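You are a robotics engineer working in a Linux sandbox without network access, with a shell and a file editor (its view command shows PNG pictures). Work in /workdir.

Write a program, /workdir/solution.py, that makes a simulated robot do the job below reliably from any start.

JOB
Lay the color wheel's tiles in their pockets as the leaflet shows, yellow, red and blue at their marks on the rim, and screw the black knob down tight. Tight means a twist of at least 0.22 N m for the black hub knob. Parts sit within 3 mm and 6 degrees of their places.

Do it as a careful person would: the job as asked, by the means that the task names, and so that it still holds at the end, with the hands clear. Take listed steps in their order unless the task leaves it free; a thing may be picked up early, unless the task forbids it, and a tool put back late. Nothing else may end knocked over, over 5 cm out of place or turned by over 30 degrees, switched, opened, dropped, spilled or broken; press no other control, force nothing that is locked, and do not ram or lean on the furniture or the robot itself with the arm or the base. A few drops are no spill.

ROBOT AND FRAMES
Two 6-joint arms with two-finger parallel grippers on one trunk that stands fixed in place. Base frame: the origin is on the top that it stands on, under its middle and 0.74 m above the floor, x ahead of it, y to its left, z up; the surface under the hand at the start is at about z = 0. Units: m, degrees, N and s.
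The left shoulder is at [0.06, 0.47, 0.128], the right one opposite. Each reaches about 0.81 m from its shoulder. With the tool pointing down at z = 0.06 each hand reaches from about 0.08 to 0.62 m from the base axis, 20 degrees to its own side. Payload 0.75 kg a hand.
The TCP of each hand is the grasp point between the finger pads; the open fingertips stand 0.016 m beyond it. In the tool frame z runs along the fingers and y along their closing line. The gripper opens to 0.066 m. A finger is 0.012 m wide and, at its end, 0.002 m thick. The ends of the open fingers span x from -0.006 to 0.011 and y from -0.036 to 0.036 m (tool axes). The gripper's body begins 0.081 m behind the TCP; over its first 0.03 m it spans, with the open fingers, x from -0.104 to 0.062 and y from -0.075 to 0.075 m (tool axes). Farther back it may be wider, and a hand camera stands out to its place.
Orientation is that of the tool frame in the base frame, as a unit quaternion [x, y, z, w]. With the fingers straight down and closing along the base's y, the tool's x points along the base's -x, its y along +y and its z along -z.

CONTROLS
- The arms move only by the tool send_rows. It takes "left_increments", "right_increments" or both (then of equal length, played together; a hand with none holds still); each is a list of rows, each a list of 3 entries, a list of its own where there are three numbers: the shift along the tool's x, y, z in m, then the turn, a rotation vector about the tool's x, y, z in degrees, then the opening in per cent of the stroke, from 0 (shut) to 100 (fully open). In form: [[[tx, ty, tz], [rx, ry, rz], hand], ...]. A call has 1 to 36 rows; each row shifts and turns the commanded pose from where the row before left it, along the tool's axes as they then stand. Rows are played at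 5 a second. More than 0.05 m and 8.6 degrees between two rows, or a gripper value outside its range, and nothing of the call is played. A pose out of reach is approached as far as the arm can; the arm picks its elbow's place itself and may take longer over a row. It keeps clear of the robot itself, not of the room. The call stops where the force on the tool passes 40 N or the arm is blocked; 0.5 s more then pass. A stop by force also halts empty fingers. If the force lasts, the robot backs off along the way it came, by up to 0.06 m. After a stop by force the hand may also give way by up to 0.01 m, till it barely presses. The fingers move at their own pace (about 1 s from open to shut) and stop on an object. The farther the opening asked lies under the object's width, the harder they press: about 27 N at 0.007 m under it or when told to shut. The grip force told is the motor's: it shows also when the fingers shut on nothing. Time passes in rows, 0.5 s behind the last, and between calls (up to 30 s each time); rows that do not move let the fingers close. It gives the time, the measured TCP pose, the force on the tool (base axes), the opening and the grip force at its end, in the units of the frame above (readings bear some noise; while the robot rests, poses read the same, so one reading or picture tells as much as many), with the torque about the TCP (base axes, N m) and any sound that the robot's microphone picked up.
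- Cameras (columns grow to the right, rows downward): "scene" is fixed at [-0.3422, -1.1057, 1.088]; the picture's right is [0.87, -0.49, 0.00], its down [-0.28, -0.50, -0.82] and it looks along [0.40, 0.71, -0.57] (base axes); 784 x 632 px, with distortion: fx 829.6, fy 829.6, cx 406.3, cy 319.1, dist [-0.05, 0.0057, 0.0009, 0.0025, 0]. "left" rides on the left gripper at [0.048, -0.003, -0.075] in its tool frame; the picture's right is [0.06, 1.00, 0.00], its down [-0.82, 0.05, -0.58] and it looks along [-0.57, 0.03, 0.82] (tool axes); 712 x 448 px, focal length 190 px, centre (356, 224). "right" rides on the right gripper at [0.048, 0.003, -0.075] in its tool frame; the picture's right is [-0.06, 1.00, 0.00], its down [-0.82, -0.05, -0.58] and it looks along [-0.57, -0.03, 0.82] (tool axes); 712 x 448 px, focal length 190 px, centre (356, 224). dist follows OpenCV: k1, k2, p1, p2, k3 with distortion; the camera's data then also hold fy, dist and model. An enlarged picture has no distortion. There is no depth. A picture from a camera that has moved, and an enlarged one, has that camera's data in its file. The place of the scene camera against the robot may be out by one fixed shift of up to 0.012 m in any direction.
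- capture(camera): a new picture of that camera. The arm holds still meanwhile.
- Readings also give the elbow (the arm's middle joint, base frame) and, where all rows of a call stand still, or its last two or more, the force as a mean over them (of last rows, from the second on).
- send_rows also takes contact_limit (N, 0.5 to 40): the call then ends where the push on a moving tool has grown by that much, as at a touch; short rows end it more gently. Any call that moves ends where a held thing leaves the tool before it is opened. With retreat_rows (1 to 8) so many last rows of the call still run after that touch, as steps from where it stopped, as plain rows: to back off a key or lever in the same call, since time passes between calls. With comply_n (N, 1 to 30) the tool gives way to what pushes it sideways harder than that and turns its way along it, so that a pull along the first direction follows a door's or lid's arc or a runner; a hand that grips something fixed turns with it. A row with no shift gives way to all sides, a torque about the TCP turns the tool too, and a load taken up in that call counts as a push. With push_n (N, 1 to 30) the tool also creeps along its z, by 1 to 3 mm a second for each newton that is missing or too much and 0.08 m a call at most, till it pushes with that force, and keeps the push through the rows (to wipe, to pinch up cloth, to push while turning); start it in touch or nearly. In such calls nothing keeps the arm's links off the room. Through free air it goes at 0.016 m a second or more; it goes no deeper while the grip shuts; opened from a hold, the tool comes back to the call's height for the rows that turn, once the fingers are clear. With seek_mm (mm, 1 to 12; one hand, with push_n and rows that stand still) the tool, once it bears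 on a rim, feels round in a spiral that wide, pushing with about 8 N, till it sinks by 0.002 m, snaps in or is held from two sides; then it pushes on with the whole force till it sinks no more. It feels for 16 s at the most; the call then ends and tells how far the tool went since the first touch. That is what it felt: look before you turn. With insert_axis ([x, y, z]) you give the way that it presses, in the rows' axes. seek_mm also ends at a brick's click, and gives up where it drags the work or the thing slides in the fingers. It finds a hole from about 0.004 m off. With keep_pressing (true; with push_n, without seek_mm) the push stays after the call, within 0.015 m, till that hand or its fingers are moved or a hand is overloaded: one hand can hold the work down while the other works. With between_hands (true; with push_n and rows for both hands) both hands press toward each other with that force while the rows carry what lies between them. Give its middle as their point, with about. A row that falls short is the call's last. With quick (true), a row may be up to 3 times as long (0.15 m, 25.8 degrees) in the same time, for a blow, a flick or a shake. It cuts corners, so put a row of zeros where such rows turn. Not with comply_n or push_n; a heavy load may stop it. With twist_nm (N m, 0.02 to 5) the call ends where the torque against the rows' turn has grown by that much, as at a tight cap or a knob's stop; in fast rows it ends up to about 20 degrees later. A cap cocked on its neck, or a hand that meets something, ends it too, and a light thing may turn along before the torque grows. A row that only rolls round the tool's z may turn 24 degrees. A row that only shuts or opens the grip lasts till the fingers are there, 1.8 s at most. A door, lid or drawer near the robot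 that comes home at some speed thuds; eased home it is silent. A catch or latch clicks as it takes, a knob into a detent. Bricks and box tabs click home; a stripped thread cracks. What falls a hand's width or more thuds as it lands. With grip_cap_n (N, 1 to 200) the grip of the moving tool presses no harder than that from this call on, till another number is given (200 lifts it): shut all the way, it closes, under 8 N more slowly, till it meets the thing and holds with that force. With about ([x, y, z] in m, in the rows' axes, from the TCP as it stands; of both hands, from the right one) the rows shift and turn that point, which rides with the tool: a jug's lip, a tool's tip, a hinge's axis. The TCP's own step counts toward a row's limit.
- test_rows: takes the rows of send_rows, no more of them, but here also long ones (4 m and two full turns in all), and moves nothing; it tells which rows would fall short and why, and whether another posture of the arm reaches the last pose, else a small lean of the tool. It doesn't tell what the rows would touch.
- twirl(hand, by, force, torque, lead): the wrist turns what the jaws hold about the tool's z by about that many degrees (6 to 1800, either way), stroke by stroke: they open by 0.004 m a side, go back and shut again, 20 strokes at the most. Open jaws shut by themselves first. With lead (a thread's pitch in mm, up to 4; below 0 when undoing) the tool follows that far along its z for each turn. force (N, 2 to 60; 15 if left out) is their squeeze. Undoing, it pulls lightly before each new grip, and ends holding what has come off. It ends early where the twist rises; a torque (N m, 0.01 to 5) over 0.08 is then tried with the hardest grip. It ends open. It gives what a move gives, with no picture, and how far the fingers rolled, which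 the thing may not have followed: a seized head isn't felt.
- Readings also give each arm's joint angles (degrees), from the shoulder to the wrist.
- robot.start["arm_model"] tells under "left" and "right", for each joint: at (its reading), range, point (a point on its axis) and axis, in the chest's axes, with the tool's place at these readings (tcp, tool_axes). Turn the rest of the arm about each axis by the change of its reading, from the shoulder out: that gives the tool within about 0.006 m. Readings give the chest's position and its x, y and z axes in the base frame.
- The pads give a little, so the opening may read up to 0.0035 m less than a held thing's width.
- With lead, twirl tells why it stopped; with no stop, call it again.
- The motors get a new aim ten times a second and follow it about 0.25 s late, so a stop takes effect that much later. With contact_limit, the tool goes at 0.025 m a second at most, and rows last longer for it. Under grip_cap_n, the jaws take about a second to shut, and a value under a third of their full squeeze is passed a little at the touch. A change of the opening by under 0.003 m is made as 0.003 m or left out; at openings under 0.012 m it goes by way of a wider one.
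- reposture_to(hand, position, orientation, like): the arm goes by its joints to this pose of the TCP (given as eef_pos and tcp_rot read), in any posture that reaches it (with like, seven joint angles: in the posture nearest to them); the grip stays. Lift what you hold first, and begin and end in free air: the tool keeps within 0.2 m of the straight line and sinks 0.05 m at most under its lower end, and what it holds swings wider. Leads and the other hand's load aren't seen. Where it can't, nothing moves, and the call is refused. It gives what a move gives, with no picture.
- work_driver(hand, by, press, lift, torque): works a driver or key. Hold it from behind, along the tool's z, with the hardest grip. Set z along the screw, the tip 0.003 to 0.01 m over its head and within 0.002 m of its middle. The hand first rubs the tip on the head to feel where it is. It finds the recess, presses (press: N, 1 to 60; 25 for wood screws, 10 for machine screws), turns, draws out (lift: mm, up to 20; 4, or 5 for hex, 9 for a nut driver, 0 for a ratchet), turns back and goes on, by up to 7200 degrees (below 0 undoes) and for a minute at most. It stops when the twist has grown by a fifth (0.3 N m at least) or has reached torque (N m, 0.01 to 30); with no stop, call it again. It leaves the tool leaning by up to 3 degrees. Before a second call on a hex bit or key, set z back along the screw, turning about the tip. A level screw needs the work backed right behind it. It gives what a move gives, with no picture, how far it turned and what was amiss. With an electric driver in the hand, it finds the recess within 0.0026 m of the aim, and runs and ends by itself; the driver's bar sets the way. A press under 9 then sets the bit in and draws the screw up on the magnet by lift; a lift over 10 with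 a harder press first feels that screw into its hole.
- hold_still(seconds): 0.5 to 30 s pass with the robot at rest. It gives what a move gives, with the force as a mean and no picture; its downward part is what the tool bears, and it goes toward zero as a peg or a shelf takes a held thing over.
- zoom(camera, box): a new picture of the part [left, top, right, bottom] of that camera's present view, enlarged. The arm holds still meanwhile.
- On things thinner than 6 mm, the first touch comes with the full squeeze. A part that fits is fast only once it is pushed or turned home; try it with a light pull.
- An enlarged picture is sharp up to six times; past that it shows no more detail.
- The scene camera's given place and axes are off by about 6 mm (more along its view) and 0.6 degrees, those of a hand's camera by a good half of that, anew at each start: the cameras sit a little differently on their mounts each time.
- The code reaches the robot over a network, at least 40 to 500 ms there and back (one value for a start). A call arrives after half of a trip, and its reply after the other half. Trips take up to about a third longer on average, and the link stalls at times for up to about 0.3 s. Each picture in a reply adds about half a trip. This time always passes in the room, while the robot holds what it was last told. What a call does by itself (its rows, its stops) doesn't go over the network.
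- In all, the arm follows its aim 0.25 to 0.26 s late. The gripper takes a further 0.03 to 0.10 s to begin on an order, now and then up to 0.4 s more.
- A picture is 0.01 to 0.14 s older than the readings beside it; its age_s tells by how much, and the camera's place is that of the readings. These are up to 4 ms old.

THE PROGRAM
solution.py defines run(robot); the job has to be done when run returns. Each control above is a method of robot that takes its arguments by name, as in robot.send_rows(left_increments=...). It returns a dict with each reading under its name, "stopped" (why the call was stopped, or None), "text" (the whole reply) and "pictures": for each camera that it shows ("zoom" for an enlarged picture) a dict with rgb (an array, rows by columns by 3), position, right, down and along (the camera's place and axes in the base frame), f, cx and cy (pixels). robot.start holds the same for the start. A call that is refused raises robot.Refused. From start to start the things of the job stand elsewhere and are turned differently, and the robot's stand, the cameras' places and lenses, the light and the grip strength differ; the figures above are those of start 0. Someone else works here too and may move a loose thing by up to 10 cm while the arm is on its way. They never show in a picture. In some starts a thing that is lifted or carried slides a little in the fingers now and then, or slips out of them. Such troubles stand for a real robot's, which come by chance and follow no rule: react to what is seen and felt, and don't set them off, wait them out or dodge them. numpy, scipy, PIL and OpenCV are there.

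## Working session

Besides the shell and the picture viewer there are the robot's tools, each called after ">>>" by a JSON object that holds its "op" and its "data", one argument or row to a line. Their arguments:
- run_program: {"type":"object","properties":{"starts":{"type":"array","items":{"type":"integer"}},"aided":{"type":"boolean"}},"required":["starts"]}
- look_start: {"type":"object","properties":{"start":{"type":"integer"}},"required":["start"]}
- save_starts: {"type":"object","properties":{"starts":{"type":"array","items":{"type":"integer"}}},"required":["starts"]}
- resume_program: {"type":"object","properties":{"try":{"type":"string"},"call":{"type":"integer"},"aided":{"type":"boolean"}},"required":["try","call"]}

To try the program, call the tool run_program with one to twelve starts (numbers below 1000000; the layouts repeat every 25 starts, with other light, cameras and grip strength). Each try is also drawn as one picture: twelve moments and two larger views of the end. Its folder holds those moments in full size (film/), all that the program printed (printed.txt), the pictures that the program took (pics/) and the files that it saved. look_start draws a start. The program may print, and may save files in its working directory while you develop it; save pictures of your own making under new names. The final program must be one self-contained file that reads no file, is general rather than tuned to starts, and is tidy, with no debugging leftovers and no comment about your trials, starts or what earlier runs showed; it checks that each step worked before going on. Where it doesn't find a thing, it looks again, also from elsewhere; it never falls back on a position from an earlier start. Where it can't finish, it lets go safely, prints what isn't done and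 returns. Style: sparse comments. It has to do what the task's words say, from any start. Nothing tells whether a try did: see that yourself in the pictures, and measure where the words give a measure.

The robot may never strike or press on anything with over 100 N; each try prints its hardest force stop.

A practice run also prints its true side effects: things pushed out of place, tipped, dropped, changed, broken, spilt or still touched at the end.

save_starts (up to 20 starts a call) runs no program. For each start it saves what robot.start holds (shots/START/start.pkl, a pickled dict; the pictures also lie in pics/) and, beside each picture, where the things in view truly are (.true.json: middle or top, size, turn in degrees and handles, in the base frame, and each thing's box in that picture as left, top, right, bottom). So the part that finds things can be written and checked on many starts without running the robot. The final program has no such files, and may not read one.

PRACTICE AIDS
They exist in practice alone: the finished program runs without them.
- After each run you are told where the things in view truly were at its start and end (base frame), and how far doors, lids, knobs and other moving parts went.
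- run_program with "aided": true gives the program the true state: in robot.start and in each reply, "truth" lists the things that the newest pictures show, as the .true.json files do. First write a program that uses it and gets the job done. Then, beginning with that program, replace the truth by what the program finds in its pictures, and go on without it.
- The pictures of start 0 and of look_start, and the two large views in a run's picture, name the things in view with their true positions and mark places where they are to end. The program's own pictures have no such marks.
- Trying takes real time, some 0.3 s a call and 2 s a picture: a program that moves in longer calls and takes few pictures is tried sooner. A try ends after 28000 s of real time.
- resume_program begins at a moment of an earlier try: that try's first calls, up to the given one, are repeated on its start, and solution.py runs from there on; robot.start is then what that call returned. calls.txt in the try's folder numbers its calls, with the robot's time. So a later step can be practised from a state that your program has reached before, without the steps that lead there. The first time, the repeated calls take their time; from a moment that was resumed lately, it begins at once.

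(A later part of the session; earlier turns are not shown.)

```bash
cd /workdir && sed -n 1,330p src/p4.py
```

```text
class Part:
    """A loose part: where it was seen, how well, and the grasps that failed on it."""

    def __init__(self):
        self.pose, self.rating, self.failed = None, 0.0, []


class Tile(Part):
    grip_point = (0.003, 0.0275)  # the peg's x in the tool, the TCP's height on it
    opening, thickness = 0.030, (0.006, 0.015)
    hover, entry, home = 0.009, 0.003, 0.0016  # heights over the pocket: aimed, entering, in
    handle, layers = circles(PEG_RADIUS, (TILE_TOP, PEG_TOP)), (0.003, 0.0055, TILE_TOP)

    def __init__(self, ring, colour):
        super().__init__()
        self.ring, self.colour, self.name = ring, colour, f"{ring} {colour} tile"
        self.pocket = flat(0, 0, 0, SECTORS[colour] * DEG) @ flat(RINGS[ring][2], 0, FLOOR)
        self.outline = tile_corners(ring)
        self.seat = None  # its pose on the board, once it is laid

    def fit(self, views, prior, sigma, span=8, sunk=False):
        return fit_tile(views, self, prior, sigma, span, sunk)

    def overhang(self, miss):
        """How far a pose that misses the pocket by this much puts an edge over its wall."""
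        points, outward = tile_edge(self.ring)
        return (((miss[:3] + np.cross(miss[3:] * UP, points)) * outward).sum(1)).max()


class Knob(Part):
    name = "knob"
    grip_point = (0.0, 0.034)
    opening, thickness = 0.046, (0.023, 0.033)
    hover, entry, home = 0.014, 0.006, 0.003
    pocket = flat(0, 0, THREAD_TOP)
    outline, layers = circles(FLANGE_RADIUS, [0], 24), (0, FLANGE_TOP)
    handle = circles(HEAD_RADIUS, (FLANGE_TOP, KNOB_TOP))

    def fit(self, views, prior, sigma, span=8, sunk=False):
        return fit_knob(views, prior, np.r_[sigma[:5], 1e-4], span)

    def overhang(self, miss):
        return np.hypot(miss[0], miss[1])


@lru_cache(None)
def hand_points():
    points = []
    for z, half in HAND_SECTIONS.items():
        ring = np.array([(x, y, z) for x, y in half] + [(x, -y, z) for x, y in half[::-1]])
        points += [ring + share * (np.roll(ring, -1, 0) - ring) for share in (0, 1 / 3, 2 / 3)]
    return np.vstack(points)


class Job:
    def __init__(self, robot):
        self.arms = [Arm(robot, "left"), Arm(robot, "right")]
        self.active = None
        self.tiles = [Tile(ring, colour) for ring in RINGS for colour in SECTORS]
        self.knob, self.tight = Knob(), False
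        self.board = None
        self.leaflet = Leaflet(flat(0.46, 0), 1.0)

    @property
    def laid(self):
        return [tile for tile in self.tiles if tile.seat is not None]

    def nearest_arm(self, point):
        return min(self.arms, key=lambda arm: np.linalg.norm(point - arm.shoulder))

    # Moving about

    def clearance(self, arm, pose):
        """The distance from the hand to the leaflet, the wall, the trunk or the arm's own foot."""
        points = transform(pose, hand_points())
        wall = self.leaflet.pose[0, 3] + WALL - points[:, 0]
        trunk = np.hypot(points[:, 0] + 0.01, points[:, 1]) - TRUNK_RADIUS
        foot = np.linalg.norm((points - arm.shoulder)[:, :2], axis=1) - FOOT_RADIUS
        return np.min([self.leaflet.distance(points), wall, trunk, foot])

    def travel(self, arm, goal, floor, width=None, step=0.045):
        """Goes to goal, no lower than floor on the way and clear of what stands tall."""
        if self.active not in (None, arm):
            self.park(self.active)
        self.active = arm
        end = arm.joints(goal)
        if arm.slack(end) < -3 * DEG or self.clearance(arm, goal) < -0.005:
            raise Trouble(f"the place is out of the {arm.side} arm's reach")
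        first, last = arm.lifted(arm.q, floor), arm.lifted(end, floor)
        a, b = arm.pose(first)[:3, 3], arm.pose(last)[:3, 3]
        need = min(0.025, *(self.clearance(arm, arm.pose(q)) - 0.002 for q in (first, last)))
        middle = (a + b) / 2
        hub = np.r_[arm.shoulder[:2] + [0.24, -0.25 * arm.shoulder[1]], middle[2]]
        back = [np.r_[min(p[0], self.leaflet.pose[0, 3] - 0.13), p[1:]] for p in (a, b)]
        routes = [[]] + [[(s, p)] for p in (middle - [0.08, 0, 0], *back) for s in (0.5, 0, 1)]
        routes += [[(0, back[0]), (1, back[1])], [(0.5, hub)], [(0, hub), (1, hub)],
                   [(0, back[0]), (0, hub), (1, hub), (1, back[1])]]
        best = (-np.inf, None)
        for route in routes:
            stops = [first] + [arm.blend(first, last, s, p) for s, p in route] + [last]
            path = [arm.lifted(q, floor) for p, n in zip(stops, stops[1:]) for q in arm.line(p, n, step)]
            margin = min(min(self.clearance(arm, arm.pose(q)) - need, arm.slack(q) + 3 * DEG) for q in path)
            best = max(best, (margin, path), key=lambda item: item[0])
            if margin >= 0:
                break
        if best[0] < 0: print('tight route', best[0], need)  #D
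        arm.follow(arm.line(arm.q, first, 0.015) + best[1] + arm.line(last, end, 0.015), width)

    def park(self, arm):
        self.active = None
        self.travel(arm, frame(DOWN, arm.shoulder * [1, 0.95, 0] + [0.24, 0, 0.2]), 0.11, WIDE)
        self.active = None

    def look_at(self, arm, point, height, yaw=None, lean=0):
        """A picture of a point from about this height, as nearly from above as can be."""
        yaw = yaw_of(arm.pose() @ frame(DOWN)) if yaw is None else yaw
        toward = np.arctan2(*(arm.shoulder - point)[1::-1])
        options = [(abs(tilt - lean) + 0.15 * abs(turn) + 0.05 * abs(side), tilt, turn, side)
                   for tilt in (0, 15, 30, 45, 60) for turn in range(-180, 180, 20)
                   for side in (range(-180, 180, 45) if tilt else [0])]
        for _, tilt, turn, side in sorted(options):
            tip = rot(tilt * DEG * directions(np.array(toward + (side + 90) * DEG)))
            pose = (frame(tip @ rot_z(yaw + turn * DEG) @ DOWN, point)
                    @ flat(0.075 * height - 0.042, 0, -height))
            if (arm.slack(arm.joints(pose)) > 4 * DEG and self.clearance(arm, pose) > 0.025
                    and pose[2, 3] > CLEAR + 0.02 + 0.0005 * tilt):
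                try:
                    self.travel(arm, pose, min(0.11, pose[2, 3] - 0.03), WIDE)
                except Trouble:
                    arm.anchor()
                return arm.look()
        return None

    # Looking

    def calibrate(self, arm):
        """Learns the camera's mount and the arm's errors, and at first the board's place."""
        known, side = self.board, np.sign(arm.shoulder[1])
        views, fit = [], None
        for x, y in ((0.3, 0.2), (0.3, 0.0), (0.3, 0.4), (0.45, 0.2), (0.15, 0.2), (0.3, -0.2)):
            point = np.array([x, y, 0]) if known is None or views else known[:3, 3]
            view = self.look_at(arm, point, 0.26, yaw=0.0 if known is None else -side * 60 * DEG)
            if view is None:
                continue
            views.append(view)
            arm.mount = fit_mount(views[-3:]).pose
            if len(views) == 1:
                arm.balance = white_balance(view)
            fit = find_board(view, rough=True)
            if fit:
                break
        if not fit:
            raise Trouble("the board was not found")
        sightings = [(view, invert(view.camera) @ fit.pose, fit.information)]
        self.board, _ = calibrate(arm, sightings, known)
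        if known is None:
            self.leaflet = Leaflet(flat(self.board[0, 3] + 0.14, self.board[1, 3]), 0.28)
        facing = np.arctan2(*(self.board[:3, 3] - arm.shoulder)[1::-1])
        plan = ((-120, 0.16, 45), (-60, 0.11, 0), (0, 0.22, 30), (60, 0.11, 0), (120, 0.13, 0), (30, 0.3, 45))
        for turn, height, lean in plan:
            view = self.look_at(arm, self.board[:3, 3] + RIM_TOP * UP, height, facing + turn * DEG, lean)
            view = view or self.look_at(arm, self.board[:3, 3], 0.3, facing + turn * DEG, lean)
            fit = view and find_board(view, rough=len(sightings) < 4)
            if fit:
                views.append(view)
                sightings.append((view, invert(view.camera) @ fit.pose, fit.information))
                self.board, misses = calibrate(arm, sightings, known)
                print('cal', arm.side, view.n, view.q / DEG, '%.2f %d' % (fit.share, fit.agreed), misses)  #D
        mount = fit_mount(views[:4])
        arm.mount = mount.pose
        self.board, misses = calibrate(arm, sightings, known)
        print('CAL %.2f' % mount.share, arm.errors[:6] / DEG, arm.errors[6:12] / MM, self.board[:2, 3] / MM, yaw_of(self.board) / DEG, misses)  #D
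        return views[0]

    def hidden(self, view, point):
        return self.leaflet.distance(np.linspace(point + 0.02 * UP, view.camera[:3, 3], 30)).min() < 0

    def guesses(self, view, colour, rings, z):
        """Poses of tiles of this colour, patch by patch, that are neither laid nor on the leaflet."""
        free = view.clear_of([(tile, self.board @ tile.seat) for tile in self.laid if tile.colour == colour])
        for guesses in tile_guesses(view, colour, rings, z, free):
            yield [guess for guess in guesses if not self.hidden(view, guess[2][:3, 3])]

    def on_table(self, pose):
        return BOARD_RADIUS < np.linalg.norm((pose - self.board)[:2, 3]) < 0.65 and pose[2, 3] < 0.004

    def note_tiles(self, view):
        """Notes the tiles that lie flat on the table, where this picture shows them best so far."""
        for colour in SECTORS:
            wanted = {tile.ring: tile for tile in self.tiles if tile.colour == colour and tile.seat is None}
            for guesses in self.guesses(view, colour, tuple(wanted), 0.0) if wanted else ():
                found = []
                for score, ring, pose in guesses:
                    offset = pose[:3, 3] - view.camera[:3, 3]
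                    slant = np.arctan2(np.hypot(*offset[:2]), -offset[2])
                    if slant < 56 * DEG and score > 0.55 and self.on_table(pose):
                        fit = wanted[ring].fit([view], pose, spread(6, 1, 0.2, 10))
                        if fit.share > 0.8 and fit.tried > 0.6 * len(tile_corners(ring)):
                            rating = 2 * fit.share + score - np.linalg.norm(offset) - 0.2 * slant
                            found.append((rating, wanted[ring], fit.pose))
                if found:
                    rating, tile, pose = max(found, key=lambda item: item[0])
                    if rating > tile.rating:
                        tile.pose, tile.rating = levelled(pose), rating

    def note_knob(self, view):
        for pose in knob_guesses(view, 0, view.free):
            if self.on_table(pose) and not self.hidden(view, pose[:3, 3]):
                fit = self.knob.fit([view], pose, spread(8, 1, 0.2, 0))
                rating = 2 * fit.share - np.linalg.norm((pose - view.camera)[:3, 3])
                if fit.share > .6: print('knob?', view.n, fit.pose[:3, 3] / MM, '%.2f %d' % (fit.share, fit.tried))  #D
                if fit.share > 0.75 and fit.tried > 30 and rating > self.knob.rating:
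                    self.knob.pose, self.knob.rating = levelled(fit.pose), rating

    def note(self, view):
        if view is not None:
            self.note_tiles(view)
            self.note_knob(view)

    def survey(self, arm, shift=0.0):
        y = 0.4 + shift if arm.side == "left" else -0.1 - shift
        for x in (0.55, 0.35, 0.16):
            point = np.array([x, y + (x - 0.35) * (0.5 if arm.side == "left" else -0.4), 0])
            self.note(self.look_at(arm, point, 0.25, np.pi if shift else 0.0))

    def find_fallen(self, part, views):
        """Finds a part that lies askew or on the board, from two pictures."""
        best = Fit(None)
        for view in views:
            for z in np.arange(0.004, 0.04, 0.008):
                if part is self.knob:
                    poses = list(knob_guesses(view, z, view.free))
                else:
                    poses = [guess[2] for guesses in self.guesses(view, part.colour, (part.ring,), z)
                             for guess in guesses[:2]]
                for pose in poses:
                    fit = part.fit(views, pose, spread(5, 5, 7, 10), 12)
                    fit = part.fit(views, fit.pose, spread(2, 2, 4, 4))
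                    if fit.share > 0.7 and fit.agreed > max(best.agreed, 0.9 * len(part.outline)):
                        best = fit
        if best.pose is not None: print(' fallen %.2f %d' % (best.share, best.tried), best.pose[:3, 3] / MM, tilt_of(best.pose) / DEG)  #D
        part.pose = best.pose

    def search(self, part):
        """Looks for a part where it was last, then on the board, then all over the table."""
        places = [self.board] if part.pose is None else [part.pose, self.board]
        part.pose, part.rating = None, 0.0
        for place in places:
            point, views = place[:3, 3] * [1, 1, 0], []
            arm = self.nearest_arm(point)
            for height in (0.17, 0.2):
                yaw = yaw_of(arm.pose() @ frame(DOWN)) + np.pi * len(views)
                view = self.look_at(arm, point, height, yaw) or self.look_at(arm, point, 0.3, yaw)
                print(' search', view and view.n)  #D
                self.note(view)
                if part.pose is not None:
                    return
                views += [view] if view else []
            self.find_fallen(part, views)
            if part.pose is not None:
                return
        for shift in (0.0, 0.1):
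            for arm in self.arms:
                self.survey(arm, shift)
                if part.pose is not None:
                    return
        raise Trouble(f"the {part.name} was not found")

    def track_board(self, view, others=()):
        """The board's pose as this picture has it."""
        fit = fit_board(view, self.board, spread(3, 1, 0.15, 1.5), (5, 3, 2, 2), self.laid, others)
        self.dbg = fit, difference(self.board, fit.pose)  #D
        if fit.share < 0.55 or fit.agreed < 40:
            print(' board? %.2f %d' % (fit.share, fit.tried), view.n)  #D
            fit = find_board(view, False, self.laid, others)
            if not fit:
                raise Trouble("the board was lost from view")
        self.board = levelled(fit.pose)
        return fit.pose

    def find_held(self, view, arm, first, sunk):
        """The held part's pose in the tool; it may have slid in the fingers."""
        part, felt = arm.part, view.tool @ arm.held
        sigma = spread(1.5, 1.5, 1.5, 4) if first else spread(1, 0.8, 2.5 if sunk else 0.8, 4)
        fit = part.fit([view], felt, sigma, 7, sunk)
        if fit.share < 0.9:
            wide = part.fit([view], felt, spread(3, 2, 3, 12), 14, sunk)
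            print('  wide %.2f %.2f' % (fit.share, wide.share), difference(felt, wide.pose) * DEVU)  #D
            if wide.share > fit.share + 0.12:
                fit, first = wide, not sunk
        self.dbg2 = fit, difference(felt, fit.pose)  #D
        if fit.share < 0.5:
            return arm.held
        if first:
            arm.held = invert(view.tool) @ fit.pose
        return invert(view.tool) @ fit.pose

    def seat_of(self, tile, view, board):
        """The tile's pose on the board if this picture shows it in its pocket."""
        pocket = board @ tile.pocket
        fit = tile.fit([view], pocket, spread(1.5, 0.3, 0.2, 2.5), 5, sunk=True)
        miss = difference(pocket, fit.pose)
        print(' seat', tile.name, view.n, '%.2f %d' % (fit.share, fit.tried), miss * DEVU, '%.1f' % (tile.overhang(miss) / MM))  #D
        if fit.share > 0.6 and tile.overhang(miss) < 1.6 * MM:
            return tile.pocket @ flat(*miss[:2], 0, miss[5])
        return None

    def is_seated(self, tile, arm):
        """Checks a tile from where the hand stands, and if in doubt from the other side."""
        for again in (False, True):
            point = transform(self.board, tile.pocket[:3, 3])
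            turned = yaw_of(arm.pose() @ frame(DOWN)) + np.pi
            view = self.look_at(arm, point, 0.11, turned) if again else arm.look()
            if view is not None:
                board = self.track_board(view, [(tile, self.board @ tile.pocket)])
                tile.seat = self.seat_of(tile, view, board)
                if tile.seat is not None:
                    return True
        return False

    def inspect(self):
        """Looks the board over from several sides; a tile that none shows in place is not laid."""
        doubtful = self.laid
        arm = self.nearest_arm(self.board[:3, 3])
        for turn in (-90, 90, 0, 180):
            view = doubtful and self.look_at(arm, self.board[:3, 3] + RIM_TOP * UP, 0.12, turn * DEG)
            if view:
                board = self.track_board(view)
                doubtful = [tile for tile in doubtful if self.seat_of(tile, view, board) is None]
        for tile in doubtful:
```

```bash
cd /workdir && sed -n 330,640p src/p4.py; cat src/dev.py; cat src/x0.py; cat st.py; cat dv.py
```

```text
        for tile in doubtful:
            tile.pose, tile.seat = self.board @ tile.seat, None

    # Planning

    def plan_grasp(self, arm, part, start, end):
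        """The best (cost, tool pose in the part's frame) with which the arm gets it from start to end."""
        options = sorted((abs(tilt) / 10 + abs(turn) / 90, tilt, turn)
                         for tilt in (0, 12, -12, 24, -24) for turn in range(-180, 180, 15))
        best = (np.inf, None)
        x, z = part.grip_point
        for cost, tilt, turn in options:
            if cost >= best[0]:
                break
            grasp = (frame(rot_z(turn * DEG) @ DOWN @ rot_y(tilt * DEG), (0, 0, z - 0.01 + abs(tilt) * 1e-4))
                     @ flat(-x, 0, -0.01))
            poses = [pose @ grasp for pose in (start, end)]
            poses += [raised(pose, CLEAR + 0.018 - pose[2, 3]) for pose in poses]
            slack = min(arm.slack(arm.joints(pose)) for pose in poses)
            if slack > 0:
                room = min(self.clearance(arm, pose) for pose in poses)
                cost += (max(0, 0.025 - room) / 0.008) ** 2 + max(0, 1.5 - slack / (6 * DEG))
                cost += sum(other is arm and np.linalg.norm(difference(failed, grasp)[3:]) < 25 * DEG
                            for other, failed in part.failed)
                if room > 0 and cost < best[0]:
                    best = cost, grasp
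        return best

    def relay_spots(self, part):
        """Free places on the table between the arms, as poses of the part, roomiest first."""
        cells = grid((0.3, 0.0), 0.32, 0.004, 0)
        free = (np.linalg.norm(cells - self.board[:3, 3], axis=2) > BOARD_RADIUS) & (cells[..., 0] > 0.06)
        free &= self.leaflet.distance(cells.reshape(-1, 3)).reshape(free.shape) > 0
        free = np.uint8(free)
        for other in self.tiles + [self.knob]:
            if other is not part and other.pose is not None:
                corners = (transform(other.pose, other.outline) - cells[0, 0])[:, :2] / 0.004
                cv2.fillPoly(free, [np.int32(np.round(corners))], 0)
        room = cv2.distanceTransform(free, cv2.DIST_L2, 5) * 0.004
        spots = cells[::2, ::2].reshape(-1, 3)
        reach = np.max([np.linalg.norm((spots - arm.shoulder)[:, :2], axis=1) for arm in self.arms], axis=0)
        spots, reach = spots[reach < 0.6], reach[reach < 0.6]
        rated = []
        for yaw in np.arange(24) * 15 * DEG:
            outline = spots[:, None] + part.outline[::2] @ rot_z(yaw).T
            gap = sample(room, (outline - cells[0, 0])[..., :2] / 0.004).min(1)
            rating = (np.minimum(gap, 0.025) - 0.5 * np.maximum(0, reach - 0.55)
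                      - 0.3 * np.maximum(0, 0.17 - spots[:, 0]))
            rating[gap < 0.007] = -np.inf
            rated += [(rating[k], flat(*spots[k], yaw)) for k in np.argsort(-rating)[:2] if rating[k] > -1]
        return [spot for _, spot in sorted(rated, key=lambda item: -item[0])]

    def plan_move(self, part):
        """The arm and grasp for the part's next move, and the spot where it changes hands, if it must."""
        goal = self.board @ part.pocket
        plans = [(*self.plan_grasp(arm, part, part.pose, goal), arm, None) for arm in self.arms]
        if min(plan[0] for plan in plans) > 2.5:
            for arm, other in (self.arms, self.arms[::-1]):
                if self.plan_grasp(arm, part, part.pose, part.pose)[1] is None:
                    continue
                for spot in self.relay_spots(part)[:8]:
                    cost, grasp = self.plan_grasp(arm, part, part.pose, spot)
                    plans.append((2 + cost + self.plan_grasp(other, part, spot, goal)[0], grasp, arm, spot))
        cost, grasp, arm, spot = min(plans, key=lambda plan: plan[0])
        if cost == np.inf:
            raise Trouble(f"no arm can take the {part.name} to its place")
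        print(part.name, arm.side, '%.1f' % cost, 'turn %.0f tilt %.0f' % (yaw_of(grasp @ frame(DOWN)) / DEG, tilt_of(grasp) / DEG), part.pose[:3, 3] / MM, None if spot is None else spot[:2, 3] / MM, 't', arm.reply['time_s'])  #D
        return arm, grasp, spot

    # Handling

    def pick(self, arm, part, grasp):
        arm.anchor()
        lift = 0.05
        self.travel(arm, raised(part.pose @ grasp, lift), CLEAR - 0.01, WIDE)
        for attempt in range(8):
            view = arm.look()
            fit = part.fit([view], part.pose, spread(5 if lift else 1.5, 0.7, 0.2, 5), 8 if lift else 6)
            print(' pick', view.n, '%.2f %d' % (fit.share, fit.tried), difference(part.pose, fit.pose) * DEVU, difference(raised(fit.pose @ grasp, lift), view.tool) * DEVU)  #D
            if fit.share < 0.7 or fit.tried < 12:
                raise Trouble(f"the {part.name} is not where it was")
            part.pose = fit.pose
            goal = part.pose @ grasp
            miss = difference(raised(goal, lift), view.tool)
            if not lift and np.abs(miss[:3] / [1.6, 2.0, 2.0]).max() < (1 + 0.12 * attempt) * MM:
                break
            lift = 0.02 if np.abs(miss[:2]).max() > (0.007 if lift else 0.004) else 0
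            arm.go(arm.joints(raised(goal, lift)), part.opening)
        else:
            raise Trouble(f"the hand did not settle on the {part.name}")
        arm.grip(0)
        print(' width', arm.width, arm.reply[arm.side + '_finger_force'], difference(view.tool, arm.pose()) * DEVU)  #D
        if not part.thickness[0] < arm.width < part.thickness[1]:
            raise Trouble(f"the {part.name} was missed")
        arm.part, arm.held = part, invert(arm.pose()) @ part.pose
        arm.held[1, 3] -= transform(arm.held, part.handle).mean(0)[1]

    def set_down(self, arm, spot=None):
        """Steers the held part into its pocket, or onto a spot on the table."""
        part = arm.part
        target = self.board @ part.pocket if spot is None else spot
        self.travel(arm, raised(target, CARRY - target[2, 3]) @ invert(arm.held), CARRY, step=0.03)
        aims = pushes = 0
        swing = (len(self.laid) + DEVSEED) % 2 == 0  #D
        for attempt in range(24):
            view = arm.look()
            if arm.width < part.thickness[0]:
                raise Trouble(f"the {part.name} slipped out of the fingers")
            seen = self.find_held(view, arm, attempt == 0, pushes > 0 and spot is None)
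            if not pushes:
                held = seen
            if spot is None:
                target = self.track_board(view, [(part, view.tool @ seen)]) @ part.pocket
            height = difference(target, view.tool @ held)[2]
            miss = difference(target, view.tool @ seen)
            entering = difference(target, arm.pose(arm.swung(arm.q, part.entry - height)) @ held)
            if not swing: entering = miss  #D
            overhang = part.overhang(miss if pushes else entering) if spot is None else 0
            print(' set', 'S' if swing else 'L', aims, pushes, view.n, '%.2f %d' % (self.dbg2[0].share, self.dbg2[0].tried), self.dbg2[1] * DEVU, '| %.2f %d' % (self.dbg[0].share, self.dbg[0].tried) if spot is None else '', (self.dbg[1] * DEVU)[[0, 1, 2, 5]] if spot is None else '', '|', (miss if pushes else entering) * DEVU, '%.1f h %.1f' % (overhang / MM, height / MM))  #D
            if pushes and (height + miss[2]) / 2 < part.home * (1 if spot is None else pushes) and overhang < 1.6 * MM:
                return
            near = height < part.hover + 0.006
            if pushes < 3 and near and overhang < (1.2 if pushes else 0.9 + 0.25 * aims) * MM:
                pushes += 1
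                if not swing and pushes == 1: arm.go(arm.joints(raised(target, -0.0015) @ invert(held)), step=0.004, touching=True); continue  #D
                arm.go(arm.swung(arm.q, -height - 0.0015 * pushes), step=0.004, touching=True)
            elif overhang > 0.012:
                self.travel(arm, raised(target, CARRY - target[2, 3]) @ invert(held), CARRY, step=0.03)
                pushes = 0
            else:
                aims, pushes = 0 if pushes else aims + near, 0
                aim = arm.joints(raised(target, part.entry) @ invert(held))
                if not swing: arm.go(arm.joints(raised(arm.pose(aim), part.hover - part.entry))); continue  #D
                arm.go(arm.swung(aim, part.hover - part.entry))
        raise Trouble(f"the {part.name} did not go down")

    def let_go(self, arm, width):
        if arm.part is not None:
            arm.part.pose = arm.pose() @ arm.held
        arm.part = None
        arm.grip(width)
        arm.go(arm.lifted(arm.q, CLEAR), step=0.012)

    def recover(self, arm, origin):
        """Puts down what the hand still holds, where it came from if it can, and draws back."""
        part = arm.part
        if part is not None and arm.width > part.thickness[0]:
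            with suppress(Trouble):
                arm.go(arm.lifted(arm.q, CARRY))
                arm.anchor()
                spots = [origin] if self.on_table(origin) else self.relay_spots(part)
                self.set_down(arm, levelled(spots[0]))
        with suppress(Trouble):
            self.let_go(arm, max(arm.width + 0.012, 0.025))
        arm.anchor()

    def bring(self, part):
        """Brings a part to its place on the board."""
        lost = part.pose is None
        for _ in range(8):
            if lost:
                self.search(part)
            arm, grasp, spot = self.plan_move(part)
            origin = part.pose
            try:
                self.pick(arm, part, grasp)
                self.set_down(arm, spot)
                self.let_go(arm, part.opening - 0.005)
                if spot is None and (part is self.knob or self.is_seated(part, arm)):
                    return
                lost = spot is None
            except Trouble as trouble:
                print(f"Trying again: {trouble}.")
                arm.look()  #D
                self.recover(arm, origin)
                lost = True
                part.failed.append((arm, grasp))
        raise Trouble(f"the {part.name} could not be put in its place")

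    def grip_knob(self, arm):
        """Takes the knob on its stud, upright and centred, with the wrist wound back."""
        for attempt in range(6):
            view = arm.look()
            board = self.track_board(view, [(self.knob, self.knob.pose)])
            self.knob.pose = raised(self.board, self.knob_height(view, board))
            facing = np.arctan2(*(board[:3, 3] - arm.shoulder)[1::-1])
            goal = frame(rot_z(facing + STROKE) @ DOWN, transform(board, (KNOB_HOME + 0.036) * UP))
            miss = difference(goal, view.tool)
            print(' grip | %.2f' % self.dbg[0].share, (self.dbg[1] * DEVU)[[0, 1, 5]], miss * DEVU)  #D
            if np.abs(miss[:3] / [1, 1, 2]).max() < (1.5 + 0.3 * attempt) * MM and tilt_of(view.tool) < 3 * DEG:
                break
            arm.go(arm.joints(goal), 0.042)
        arm.relax(goal)
        arm.grip(0)
        if not Knob.thickness[0] < arm.width < Knob.thickness[1]:
            raise Trouble("the knob is not on its stud")

    def knob_height(self, view, board):
        fit = max((self.knob.fit([view], raised(board, z), spread(0.8, 2.5, 1, 0), 5)
                   for z in (KNOB_HOME + 0.002, THREAD_TOP - 0.002)), key=lambda fit: fit.agreed)
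        print(' knob', view.n, '%.2f %d' % (fit.share, fit.tried), difference(board, fit.pose) * DEVU)  #D
        return difference(board, fit.pose)[2] if fit.share > 0.55 else self.knob.pose[2, 3]

    def tighten(self, arm):
        """Turns on in small steps, as the board would spin under too hard a twist."""
        start = arm.q[5]
        for _ in range(30):
            if arm.q[5] > min(start + 40 * DEG, STROKE + 20 * DEG):
                break
            arm.roll(np.clip(25 * (FINAL_TWIST - arm.twist), 1.5, 4) * DEG, 5 * DEG)
            print(' tighten %.2f %.1f %.1f' % (arm.twist, arm.q[5] / DEG, arm.command[5] / DEG), arm.width)  #D
            if arm.twist > FINAL_TWIST:
                return True
        return False

    def screw_down(self):
        arm = self.nearest_arm(self.board[:3, 3])
        facing = np.arctan2(*(self.board[:3, 3] - arm.shoulder)[1::-1])
        self.travel(arm, frame(rot_z(facing + STROKE) @ DOWN, self.board[:3, 3] + (CLEAR + 0.018) * UP), CLEAR, WIDE)
        try:
            for _ in range(16):
                self.grip_knob(arm)
                resisted = arm.roll(STROKE - arm.q[5], 5 * DEG, twist_nm=0.15)
                print(' stroke %.2f' % arm.twist, arm.reply[arm.side + '_force'], arm.width)  #D
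                if resisted and self.tighten(arm):
                    break
                arm.grip(0.042)
                arm.roll(-STROKE - arm.q[5], 20 * DEG)
            else:
                raise Trouble("the knob does not draw tight")
        finally:
            self.let_go(arm, 0.042)
        view = arm.look()
        if self.knob_height(view, self.track_board(view, [(self.knob, self.knob.pose)])) > KNOB_HOME + 0.004:
            raise Trouble("the knob jammed before it was down")
        self.tight = True

    # The job

    def prepare(self):
        left, right = self.arms
        for arm in self.arms:
            arm.anchor()
        self.park(right)
        overview = self.calibrate(left)
        view = self.look_at(left, self.board[:3, 3] + [0.15, 0, 0], 0.3, 0.0, 15)
        self.leaflet = view and find_leaflet(view, self.board) or self.leaflet
        self.note(overview)
        self.note(view)
        self.survey(left)
        self.note(self.calibrate(right))
        self.survey(right)
        print('missing', [t.name for t in self.tiles + [self.knob] if t.pose is None])  #D

    def lay_tiles(self):
        for _ in range(3):
            for tile in self.tiles:
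                if tile.seat is None:
                    try:
                        self.bring(tile)
                    except Trouble as trouble:
                        print(f"Going on without it: {trouble}.")
            self.inspect()
            if len(self.laid) == len(self.tiles):
                return
        raise Trouble("not every tile is laid")

    def fasten(self):
        engaged = False
        for _ in range(3):
            if not engaged:
                self.bring(self.knob)
            try:
                return self.screw_down()
            except Trouble as trouble:
                print(f"Trying again: {trouble}.")
                engaged = self.knob.pose[2, 3] < THREAD_TOP - 0.002
        raise Trouble("the knob could not be screwed down")


def run(robot):
    job = Job(robot)
    dev_start(robot)  #D
    try:
        job.prepare()
        job.lay_tiles()
        job.fasten()
    except (Trouble, robot.Refused) as trouble:
        print(f"Stopped: {trouble}.")
    except Exception: traceback.print_exc(file=__import__('sys').stdout)  #D
    with suppress(Trouble): job.look_at(job.arms[0], job.board[:3, 3], .16)  #D
    for arm in job.arms:
        with suppress(Trouble, robot.Refused):
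            job.park(arm)
    undone = [f"the {tile.name} is not laid" for tile in job.tiles if tile.seat is None]
    undone += [] if job.tight else ["the knob is not screwed down"]
    print("Not done: " + "; ".join(undone) + "." if undone else "Done.")
    dev_save(job, robot.start)  #D
import pickle, time, traceback
np.set_printoptions(precision=1, suppress=True, linewidth=250, floatmode='fixed')
DEVU = np.r_[[1000] * 3, [1 / DEG] * 3]
DEVLOG = []
def dev_view(view):
    a = view.arm; view.n = len(DEVLOG)
    DEVLOG.append(dict(side=a.side, q=view.q, width=view.width, rgb=cv2.imencode('.png', view.rgb.astype(np.uint8))[1], f=view.f, centre=view.centre, command=a.command.copy(), heading=a.heading.copy(), reply={k: v for k, v in a.reply.items() if k not in ('pictures', 'arm_model')}))
def dev_save(job, start):
    pickle.dump(dict(start=start, views=DEVLOG, arms={a.side: dict(errors=a.errors, mount=a.mount, balance=a.balance) for a in job.arms}, board=job.board), open('log.pkl', 'wb'))
    print('\n' * 3 + '.' * 2400)
def dev_start(robot):
    global DEVSEED
    DEVSEED = int(abs(robot.start['left_eef_pos'][0]) * 1e4)

import re,sys,glob,numpy as np,collections
runs=[r for a in sys.argv[1:] for r in sorted(glob.glob(f'/workdir/runs/{a}*'))]
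S=collections.defaultdict(list);seats=[];picks=[];down=[]
for r in runs:
    L=open(r+'/printed.txt').read().split('\n');print('==',r.split('/')[-1])
    cur=[]
    for i,l in enumerate(L):
        if re.match(r'Trying|Going|Stopped|Not done|Traceback|!!|tight route| board\?| fallen|missing \[.+\]|\w+Error',l) and 'torque grew' not in l: print('  ',i+1,l[:200])
        if l.startswith(' set') and l.count('|')==2:
            w=l.split();cur.append((w[1],int(w[2]),int(w[3]),float(w[-3]),float(w[-1]),float(w[5])))
        elif l.startswith(' seat'):
            w=l.split();seats.append((float(w[5]),float(w[-1]),bool(cur)))
            if cur:
                S[cur[0][0]].append((len(cur),sum(c[2]==1 for c in cur),sum(c[2]>0 for c in cur)));down.append(cur[-1][3:])
            cur=[]
        elif not l.startswith('  wide'): cur=[]
for k,v in S.items():
    v=np.array(v);print(k,len(v),'looks %.1f max %d; descents %.2f; first ok %.2f; pushes %.2f'%(v[:,0].mean(),v[:,0].max(),v[:,1].mean(),(v[:,1]==1).mean(),v[:,2].mean()))
s=np.array(seats);np.set_printoptions(precision=2,suppress=True)
for f in (1,0):
    t=s[s[:,2]==f]
    if len(t): print('seat' if f else 'inspect',len(t),'share',np.percentile(t[:,0],[0,2,10,50]),'overhang',np.percentile(t[:,1],[50,90,98,100]))
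d=np.array(down);print('down overhang',np.percentile(d[:,0],[50,90,100]),'h',np.percentile(d[:,1],[0,10,50,90,100]),'share',np.percentile(d[:,2],[0,10,50]))
import pickle,time,sys,types,collections,glob
exec(''.join(open(f'/workdir/src/{n}.py').read() for n in ('p1','p2','p3','p4','dev')))
def load(run):
    run=glob.glob(f'/workdir/runs/{run}*')[0]
    d=pickle.load(open(f'{run}/log.pkl','rb'));job=Job(types.SimpleNamespace(start=d['start']));job.board=d['board'];A={a.side:a for a in job.arms}
    for k,a in A.items(): a.__dict__.update(d['arms'][k])
    def view(n):
        e=d['views'][n];v=View.__new__(View);v.__dict__.update(arm=A[e['side']],q=e['q'],width=e['width'],rgb=cv2.imdecode(e['rgb'],1).astype(np.float32),f=e['f'],centre=e['centre'],n=n,masks={});return v
    return d,job,view
def sheet(ims,name='a',cols=2,labels=None,scale=1):
    ims=[np.ascontiguousarray(np.uint8(i)[:,:,::-1]) for i in ims]
    h,w=ims[0].shape[:2];h=int(h*scale);w=int(w*scale)
    ims=[cv2.resize(i,(w,h),interpolation=cv2.INTER_AREA if scale<1 else cv2.INTER_CUBIC) if i.shape[:2]!=(h,w) else i for i in ims]
    for i,l in zip(ims,labels or []): cv2.putText(i,str(l),(5,20),0,0.6,(0,255,255),2)
    while len(ims)%cols: ims.append(np.zeros_like(ims[0]))
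    cv2.imwrite(f'/workdir/tmp/{name}.png',np.vstack([np.hstack(ims[i:i+cols]) for i in range(0,len(ims),cols)]))
def dots(v,sets,z=2):
    im=cv2.resize(np.uint8(v.rgb),None,fx=z,fy=z,interpolation=cv2.INTER_CUBIC)
    for uv,c in sets:
        for u in (uv+.5)*z-.5: cv2.circle(im,(int(u[0]*16),int(u[1]*16)),14,c,-1,cv2.LINE_AA,4)
    return im
if __name__=='__main__':
    d,job,view=load(sys.argv[1]);ns=[int(x) for x in sys.argv[2:]]
    sheet([view(n).rgb[:380] for n in ns],labels=ns,cols=2 if len(ns)<7 else 3,scale=1 if len(ns)<7 else .7)
```

```bash
cd /workdir && sed -n 240,275p runs/017_start104/printed.txt | cut -c1-220; echo; sed -n 236,268p runs/017_start112/printed.txt | cut -c1-220; cat e3.py; cat t5.py
```

```text
 pick 192 0.98 53 [-1.8  1.1 -0.0  0.0  0.0 -0.4] [-0.6 -3.0  1.1  0.2 -0.1 -0.4]
 pick 193 1.00 26 [ 0.6  0.1 -0.7  0.0  0.0  0.0] [ 0.3 -1.1 -0.5  0.4 -0.2 -0.2]
 width 0.0105 32.3 [0.5 0.3 0.8 0.0 0.3 0.0]
  wide 0.89 0.89 [-0.5  0.3  1.1  0.2  1.5 -0.2]
 set L 0 0 194 0.89 27 [-0.4  0.3  1.2  0.1  0.6 -0.0] | 0.91 778 [-0.1 -0.3  0.2  0.0] | [-0.6  0.7 39.7 -0.4  0.4 -0.0] 0.9 h 39.7
 set L 0 0 195 1.00 27 [-0.2 -0.2  0.2  0.0  0.1  0.2] | 0.89 637 [ 0.1 -0.3  0.2  0.0] | [-0.7 -1.1  8.9  0.0  0.3 -0.2] 1.4 h 8.9
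 set L 1 0 196 1.00 27 [-0.2 -0.3  0.2  0.0  0.1 -0.0] | 0.90 624 [ 0.0  0.1  0.4 -0.0] | [ 0.4 -1.5  7.6 -0.0 -0.1 -0.0] 1.1 h 7.6
 set L 1 1 197 1.00 27 [-0.5 -0.6  0.2  0.7  1.5 -1.3] | 0.87 611 [-0.2 -0.0  0.3 -0.0] | [-0.5 -1.4  5.0  0.7  1.0 -1.1] 1.8 h 5.0
 set L 0 0 198 1.00 26 [ 0.5 -0.5 -0.2  0.0 -0.0 -0.8] | 0.86 619 [ 0.2 -0.1  0.3 -0.0] | [ 0.3 -1.3  4.7 -0.3  0.2 -0.7] 1.2 h 4.7
 set L 1 0 199 1.00 27 [ 0.3 -0.6  0.2  0.1  0.1 -0.4] | 0.90 636 [-0.1  0.3  0.3  0.0] | [-1.0 -0.6  8.7 -0.0  0.6  0.0] 1.2 h 8.7
 set L 2 0 200 0.93 27 [ 0.2 -0.6  0.3  0.1  0.2 -0.3] | 0.90 641 [ 0.1 -0.1  0.2  0.0] | [ 0.1 -0.8 10.0  0.1 -0.1  0.1] 0.7 h 10.0
 set L 2 1 201 0.96 27 [-0.4 -0.6  0.2  0.6  1.3 -0.6] | 0.86 607 [-0.1  0.0  0.2 -0.0] | [-0.7 -1.1  4.3  0.5  0.5  0.0] 1.3 h 4.4
  wide 0.88 0.96 [ 0.9 -0.4 -1.1  0.2 -1.1 -0.7]
 set L 0 0 202 0.88 25 [ 0.7 -0.4 -0.2  0.0 -0.1 -0.6] | 0.87 604 [ 0.0 -0.1  0.3 -0.0] | [-1.0 -0.3  2.9 -0.4  0.4 -0.2] 1.0 h 2.9
 set L 1 0 203 1.00 26 [ 0.5 -0.5  0.3  0.1  0.1 -0.3] | 0.89 641 [ 0.2 -0.1  0.2 -0.0] | [-0.6  1.1  9.1  0.3  0.5 -0.1] 1.3 h 9.1
 set L 2 0 204 1.00 26 [ 0.4 -0.6  0.4  0.1  0.3 -1.0] | 0.90 633 [-0.2 -0.1  0.3  0.0] | [ 0.2 -0.9  8.1 -0.1 -0.1 -0.8] 1.0 h 8.1
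 set L 2 1 205 0.96 27 [-0.3 -0.4  0.2  0.7  1.1 -0.3] | 0.88 600 [ 0.1  0.3  0.3 -0.0] | [-0.7 -0.4  3.8  0.7  0.5  1.0] 0.9 h 4.0
 set L 2 2 206 0.96 27 [-0.3 -0.5  0.2  0.8  1.3 -0.7] | 0.87 601 [ 0.0 -0.1  0.2  0.0] | [-0.8 -0.4  3.7  0.7  0.7  0.7] 1.0 h 3.9
  wide 0.89 0.89 [-0.6 -0.7  1.0 -0.2  1.2  0.0]
 set L 2 3 207 0.89 27 [-0.4 -0.6  0.2  0.4  1.0  0.1] | 0.88 600 [-0.2 -0.1  0.2  0.0] | [-0.7 -0.3  3.5  0.2  0.2  1.7] 1.1 h 3.7
 set L 0 0 208 0.96 27 [ 0.4 -0.5  0.2  0.1  0.1  0.4] | 0.90 640 [-0.0 -0.2  0.3 -0.0] | [-0.9  1.1  9.2  0.1  0.2  1.6] 1.9 h 9.2
 set L 1 0 209 1.00 25 [ 0.5 -0.4  0.4  0.1  0.2  0.3] | 0.87 644 [0.2 0.1 0.3 0.0] | [ 1.5 -0.4  9.8 -0.2 -0.2 -0.1] 1.5 h 9.8
 set L 2 0 210 1.00 26 [ 0.6 -0.4  0.4  0.1  0.2  0.2] | 0.88 641 [ 0.0 -0.1  0.3 -0.0] | [-0.4  0.8  9.6  0.2 -0.1 -0.2] 1.0 h 9.6
 set L 2 1 211 0.96 27 [-0.5 -0.2  0.3  0.3  0.8  1.1] | 0.90 596 [-0.2  0.1  0.4  0.0] | [-1.1  0.8  2.7  0.5  0.5  0.9] 1.5 h 2.7
 set L 0 0 212 1.00 26 [ 0.2 -0.2  0.1  0.0  0.0  0.9] | 0.88 643 [-0.0 -0.2  0.3 -0.0] | [ 0.7  0.1  9.2 -0.1 -0.0  0.9] 0.8 h 9.2
 set L 0 1 213 1.00 26 [-0.2 -0.2  0.1  0.1  0.2  1.6] | 0.88 599 [0.0 0.3 0.2 0.0] | [ 1.2  0.2  3.4  0.0 -0.2  1.0] 1.3 h 3.3
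 set L 0 0 214 0.96 26 [ 0.6 -0.2  0.5  0.0  0.2  1.2] | 0.88 639 [-0.1 -0.3  0.2 -0.0] | [ 0.5  1.3  9.3  0.2  0.5 -0.1] 1.1 h 9.3
  wide 0.77 0.92 [-0.1 -0.5  2.5  0.2  3.5  0.4]
 set L 1 0 215 0.92 25 [-0.1 -0.5  2.5  0.2  3.5  0.4] | 0.90 635 [ 0.0 -0.3  0.4 -0.0] | [ 0.1 -0.9 10.7 -0.0  3.0 -0.9] 1.0 h 10.7
 set L 1 1 216 1.00 27 [-1.5 -0.2 -0.1 -0.1 -0.3  0.2] | 0.87 590 [-0.1  0.3  0.5  0.0] | [-0.4 -1.5  5.1  0.2 -1.1  0.4] 1.6 h 5.2
 set L 0 0 217 1.00 25 [-0.6 -0.2  0.1  0.0  0.1  0.4] | 0.91 607 [-0.0  0.1  0.4  0.0] | [-2.7  0.2  8.1  0.1  0.4  0.6] 2.7 h 8.1
Trying again: the light orange tile did not go down.
 set L 0 0 219 1.00 25 [ 0.1  0.1 -1.2 -0.1 -0.8  0.9]   | [ 0.0  0.4 56.2  0.2 -0.9  0.7] 0.0 h 56.2
 set L 0 0 220 1.00 26 [ 0.1  0.1 -0.3 -0.0 -0.2  0.5]   | [ 0.6 -1.0  9.6 -0.2 -0.1  0.7] 0.0 h 9.6
 set L 0 1 221 1.00 26 [-0.5  0.2 -0.2 -0.0 -0.2  0.9]   | [ 0.8  0.1  0.6 -0.3 -0.1  0.6] 0.0 h 0.6
 search 222

  wide 0.87 1.00 [-1.2 -0.2  2.7  0.4  2.6 -1.4]
 set L 0 1 189 1.00 30 [-1.2 -0.2  2.7  0.4  2.6 -1.4] | 0.94 511 [ 0.1 -0.1  0.1 -0.0] | [-1.8 -0.2  4.4  0.5  2.0 -0.6] 1.8 h 2.2
 set L 0 0 190 1.00 30 [-0.0 -0.0  0.5  0.0  0.3 -0.5] | 0.95 563 [-0.2  0.2  0.1 -0.0] | [-1.1 -1.4 11.4 -0.2  0.2  0.3] 1.8 h 11.4
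 set L 1 0 191 1.00 30 [-0.0  0.1  0.5  0.0  0.3 -1.0] | 0.94 537 [ 0.2 -0.3 -0.1  0.0] | [ 0.0  0.3  8.3  0.1  0.1 -0.7] 0.4 h 8.3
  wide 0.87 0.97 [-1.2 -0.1  2.4  0.4  2.9 -0.4]
 set L 1 1 192 0.87 31 [-0.7 -0.1  0.3  0.2  1.3 -0.4] | 0.93 510 [-0.1  0.1  0.2  0.0] | [-0.8 -0.3  1.5  0.2  0.9  0.6] 1.0 h 1.8
  wide 0.83 0.97 [-1.2 -0.1  2.4  0.4  2.9 -0.4]
 set L 1 2 193 0.97 30 [-1.2 -0.1  2.4  0.4  2.9 -0.4] | 0.92 507 [0.1 0.0 0.2 0.0] | [-1.3 -0.4  3.6  0.4  2.5  0.6] 1.5 h 1.8
 set L 0 0 194 1.00 29 [-0.1  0.0  0.5  0.0  0.3 -1.2] | 0.94 541 [ 0.1  0.1  0.1 -0.0] | [ 0.1  0.8  9.3  0.3 -0.1 -0.2] 0.7 h 9.3
  wide 0.87 0.97 [-1.4 -0.1  2.4  0.3  3.2  0.1]
 set L 0 1 195 0.87 31 [-0.8  0.0  0.2  0.1  1.1  0.0] | 0.95 510 [ 0.0 -0.1  0.1 -0.0] | [-0.9  0.0  1.4 -0.1  0.4  1.1] 1.1 h 1.8
  wide 0.87 1.00 [-1.3  0.0  2.3  0.4  3.2  0.1]
 set L 0 2 196 1.00 30 [-1.3  0.0  2.3  0.4  3.2  0.1] | 0.93 508 [0.1 0.0 0.1 0.0] | [-1.4 -0.0  3.6  0.1  2.5  1.2] 1.6 h 1.8
 set L 0 0 197 0.97 30 [-0.2 -0.0  0.4  0.1  0.3 -1.5] | 0.95 542 [-0.0 -0.1 -0.1 -0.0] | [-1.1  0.6  8.5 -0.0 -0.0 -0.3] 1.3 h 8.5
  wide 0.87 1.00 [-0.7 -0.0  1.4  0.5  2.6 -1.1]
 set L 1 0 198 1.00 29 [-0.7 -0.0  1.4  0.5  2.6 -1.1] | 0.95 542 [-0.2  0.2  0.0  0.0] | [-0.0 -0.6 10.2  0.2  2.2  0.5] 0.7 h 10.2
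 set L 1 1 199 1.00 30 [-1.1  0.1  0.4  0.2  2.3  0.3] | 0.90 517 [ 0.1 -0.3  0.2 -0.0] | [ 0.5 -0.8  7.4 -0.1  1.5  0.2] 0.9 h 7.1
 set L 1 2 200 1.00 30 [ 0.1  0.1  0.1 -0.0  0.2  0.4] | 0.96 505 [-0.2  0.1  0.3  0.0] | [ 1.0 -1.1  5.1 -0.3 -0.6  0.2] 1.4 h 5.0
  wide 0.79 0.96 [ 1.3  0.1 -1.4  0.4 -1.2  0.2]
 set L 0 0 201 0.96 28 [ 1.3  0.1 -1.4  0.4 -1.2  0.2] | 0.94 509 [0.2 0.0 0.3 0.0] | [ 2.1 -1.1  3.8  0.4 -1.2 -0.1] 2.3 h 3.8
 set L 1 0 202 0.97 29 [ 0.2  0.1 -0.4 -0.0 -0.2  0.4] | 0.96 542 [ 0.1  0.2 -0.0 -0.0] | [-0.5  0.6  8.6  0.2  0.0  0.2] 0.8 h 8.6
 set L 1 1 203 1.00 29 [-1.0  0.0  0.4  0.1  1.2 -0.1] | 0.94 509 [-0.3 -0.2  0.1  0.0] | [-1.3  0.0  2.4  0.1  1.2 -0.2] 1.3 h 1.6
 set L 0 0 204 1.00 29 [-0.3 -0.0 -0.1  0.0 -0.1  0.0] | 0.94 542 [ 0.3 -0.0  0.1  0.0] | [-2.0  0.5  7.8  0.1  0.2 -0.0] 2.0 h 7.8
 set L 1 0 205 1.00 29 [-0.3 -0.0  0.2  0.0  0.1  0.1] | 0.94 538 [ 0.0  0.1  0.1 -0.0] | [-2.2  0.8  7.8  0.2  0.6  0.0] 2.3 h 7.8
 set L 2 0 206 1.00 29 [-0.2  0.0 -0.3 -0.0 -0.1 -0.3] | 0.95 541 [-0.3  0.0  0.2 -0.0] | [ 1.1 -0.3  8.4 -0.1 -0.4 -0.7] 1.1 h 8.4
 set L 2 1 207 1.00 30 [-1.1 -0.0  0.4  0.1  1.0  0.3] | 0.95 514 [ 0.2 -0.2 -0.1  0.0] | [ 0.1 -0.7  3.8 -0.3  0.9  0.9] 0.8 h 3.2
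 set L 2 2 208 0.97 30 [-1.1 -0.1  0.4  0.2  1.2  0.3] | 0.93 517 [-0.1  0.1  0.3 -0.0] | [ 0.1 -1.0  3.7 -0.3  1.1  1.1] 1.1 h 3.1
 set L 2 3 209 1.00 30 [-1.1 -0.1  0.4  0.1  1.4  0.5] | 0.94 516 [0.0 0.0 0.2 0.0] | [ 0.1 -1.2  3.7 -0.3  1.2  1.3] 1.3 h 3.1
 set L 0 0 210 1.00 29 [-0.1  0.0 -0.4 -0.0 -0.2  0.2] | 0.94 547 [-0.0  0.0 -0.1 -0.0] | [0.3 0.8 9.4 0.2 0.1 0.5] 0.7 h 9.4
Trying again: the light yellow tile did not go down.
 set L 0 0 212 1.00 29 [ 0.3 -0.2 -0.3  0.0 -0.0 10.7]   | [-0.5  0.4 58.8 -0.2  0.1 10.7] 0.0 h 58.8
 set L 0 0 213 1.00 29 [ 0.1 -0.1 -0.2  0.1 -0.1 -0.3]   | [ 1.0  1.8  9.8  0.0 -0.2 -0.1] 0.0 h 9.8
 set L 0 1 214 1.00 30 [-0.6  0.2  0.3 -0.1  0.1  1.1]   | [ 1.1  2.2  0.9  0.2 -0.2  1.2] 0.0 h 0.4
from dv import *
d,job,view=load('017_start124');R=job.arms[1]
job.board=flat(.3852,.150,0,.41*DEG)
job.leaflet=find_leaflet(view(7),job.board);print(job.leaflet)
v=view(65);t=job.tiles[4]
t.pose=t.fit([v],flat(.6341,-.1879,0,0),spread(3,1,.2,3)).pose
best=max((t.fit([v],flat(.6341,-.1879,0,a*DEG),spread(3,1,.2,6)) for a in range(0,360,10)),key=lambda f:f.agreed);t.pose=best.pose;print(yaw_of(t.pose)/DEG,best.share)
R.q=v.q;R.part=t;R.held=invert(v.tool)@t.pose
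goal=view(66).tool
def follow(path,width=None,**k):
    for q in path:
        p=R.pose(q);print(p[:3,3]/MM,q/DEG,'hand %.0f tile %.0f'%(job.leaflet.distance(transform(p,hand_points())).min()/MM,job.leaflet.distance(transform(p@R.held,t.outline)).min()/MM), 'all %.0f'%(job.clearance(R,p)/MM))
R.follow=follow;job.active=R
job.travel(R,goal,CARRY,step=.03)
lf=job.leaflet
def outline():
    s=np.linspace(0,1,60)[:,None];P=[]
    for side in(-1,1):
        P+=[np.array([0,side*lf.half,0])+s*np.array([np.sin(lf.lean),0,np.cos(lf.lean)])*.3,np.array([0,side*lf.half,0])+s*[.19,0,0]]
    P+=[np.array([0,-lf.half,0])+s*[0,2*lf.half,0]]
    return transform(lf.pose,np.vstack(P))
sheet([dots(view(n),[(view(n).project(outline()),(255,0,0))],1) for n in (7,64,65,57)])
from dv import *
import json,io,contextlib
res=collections.Counter()
for s in range(25):
    st=pickle.load(open(f'shots/{s}/start.pkl','rb'));seen={}
    for f in glob.glob(f'shots/{s}/pics/*.true.json'):
        d=json.load(open(f))
        for t in (d if isinstance(d,list) else d['things']): seen[t['name']]=t
    job=Job(types.SimpleNamespace(start=st));b=seen['round wheel board']
    job.board=flat(*b['centre'][:2],0,(b['yaw']+90)*DEG);job.leaflet=Leaflet(flat(b['centre'][0]+.165,b['centre'][1]),.21,24*DEG)
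    for t in job.tiles:
        if t.name in seen: t.pose=flat(*seen[t.name]['centre'][:2],0,(seen[t.name]['yaw']+90)*DEG)
    out=[];t0=time.time()
    for t in job.tiles:
        if t.pose is None: continue
        try:
            with contextlib.redirect_stdout(io.StringIO()): arm,g,spot=job.plan_move(t)
            end=job.board@t.pocket if spot is None else spot
            c=job.plan_grasp(arm,t,t.pose,end)[0]
            r=[job.clearance(arm,p@g)/MM for p in (t.pose,end)]
            if c>1.5 or min(r)<20: out.append('%s %s%s c%.1f turn%.0f tilt%.0f room %.0f %.0f'%(t.name[:-5],arm.side[0],'' if spot is None else '*',c,yaw_of(g@frame(DOWN))/DEG,tilt_of(g)/DEG,*r))
            res[spot is not None]+=1
        except Trouble as e: out.append('FAIL '+t.name+str(t.pose[:2,3]/MM))
        t.pose=job.board@t.pocket
    print(s,'%.0fs'%(time.time()-t0),'; '.join(out))
print(res)
```

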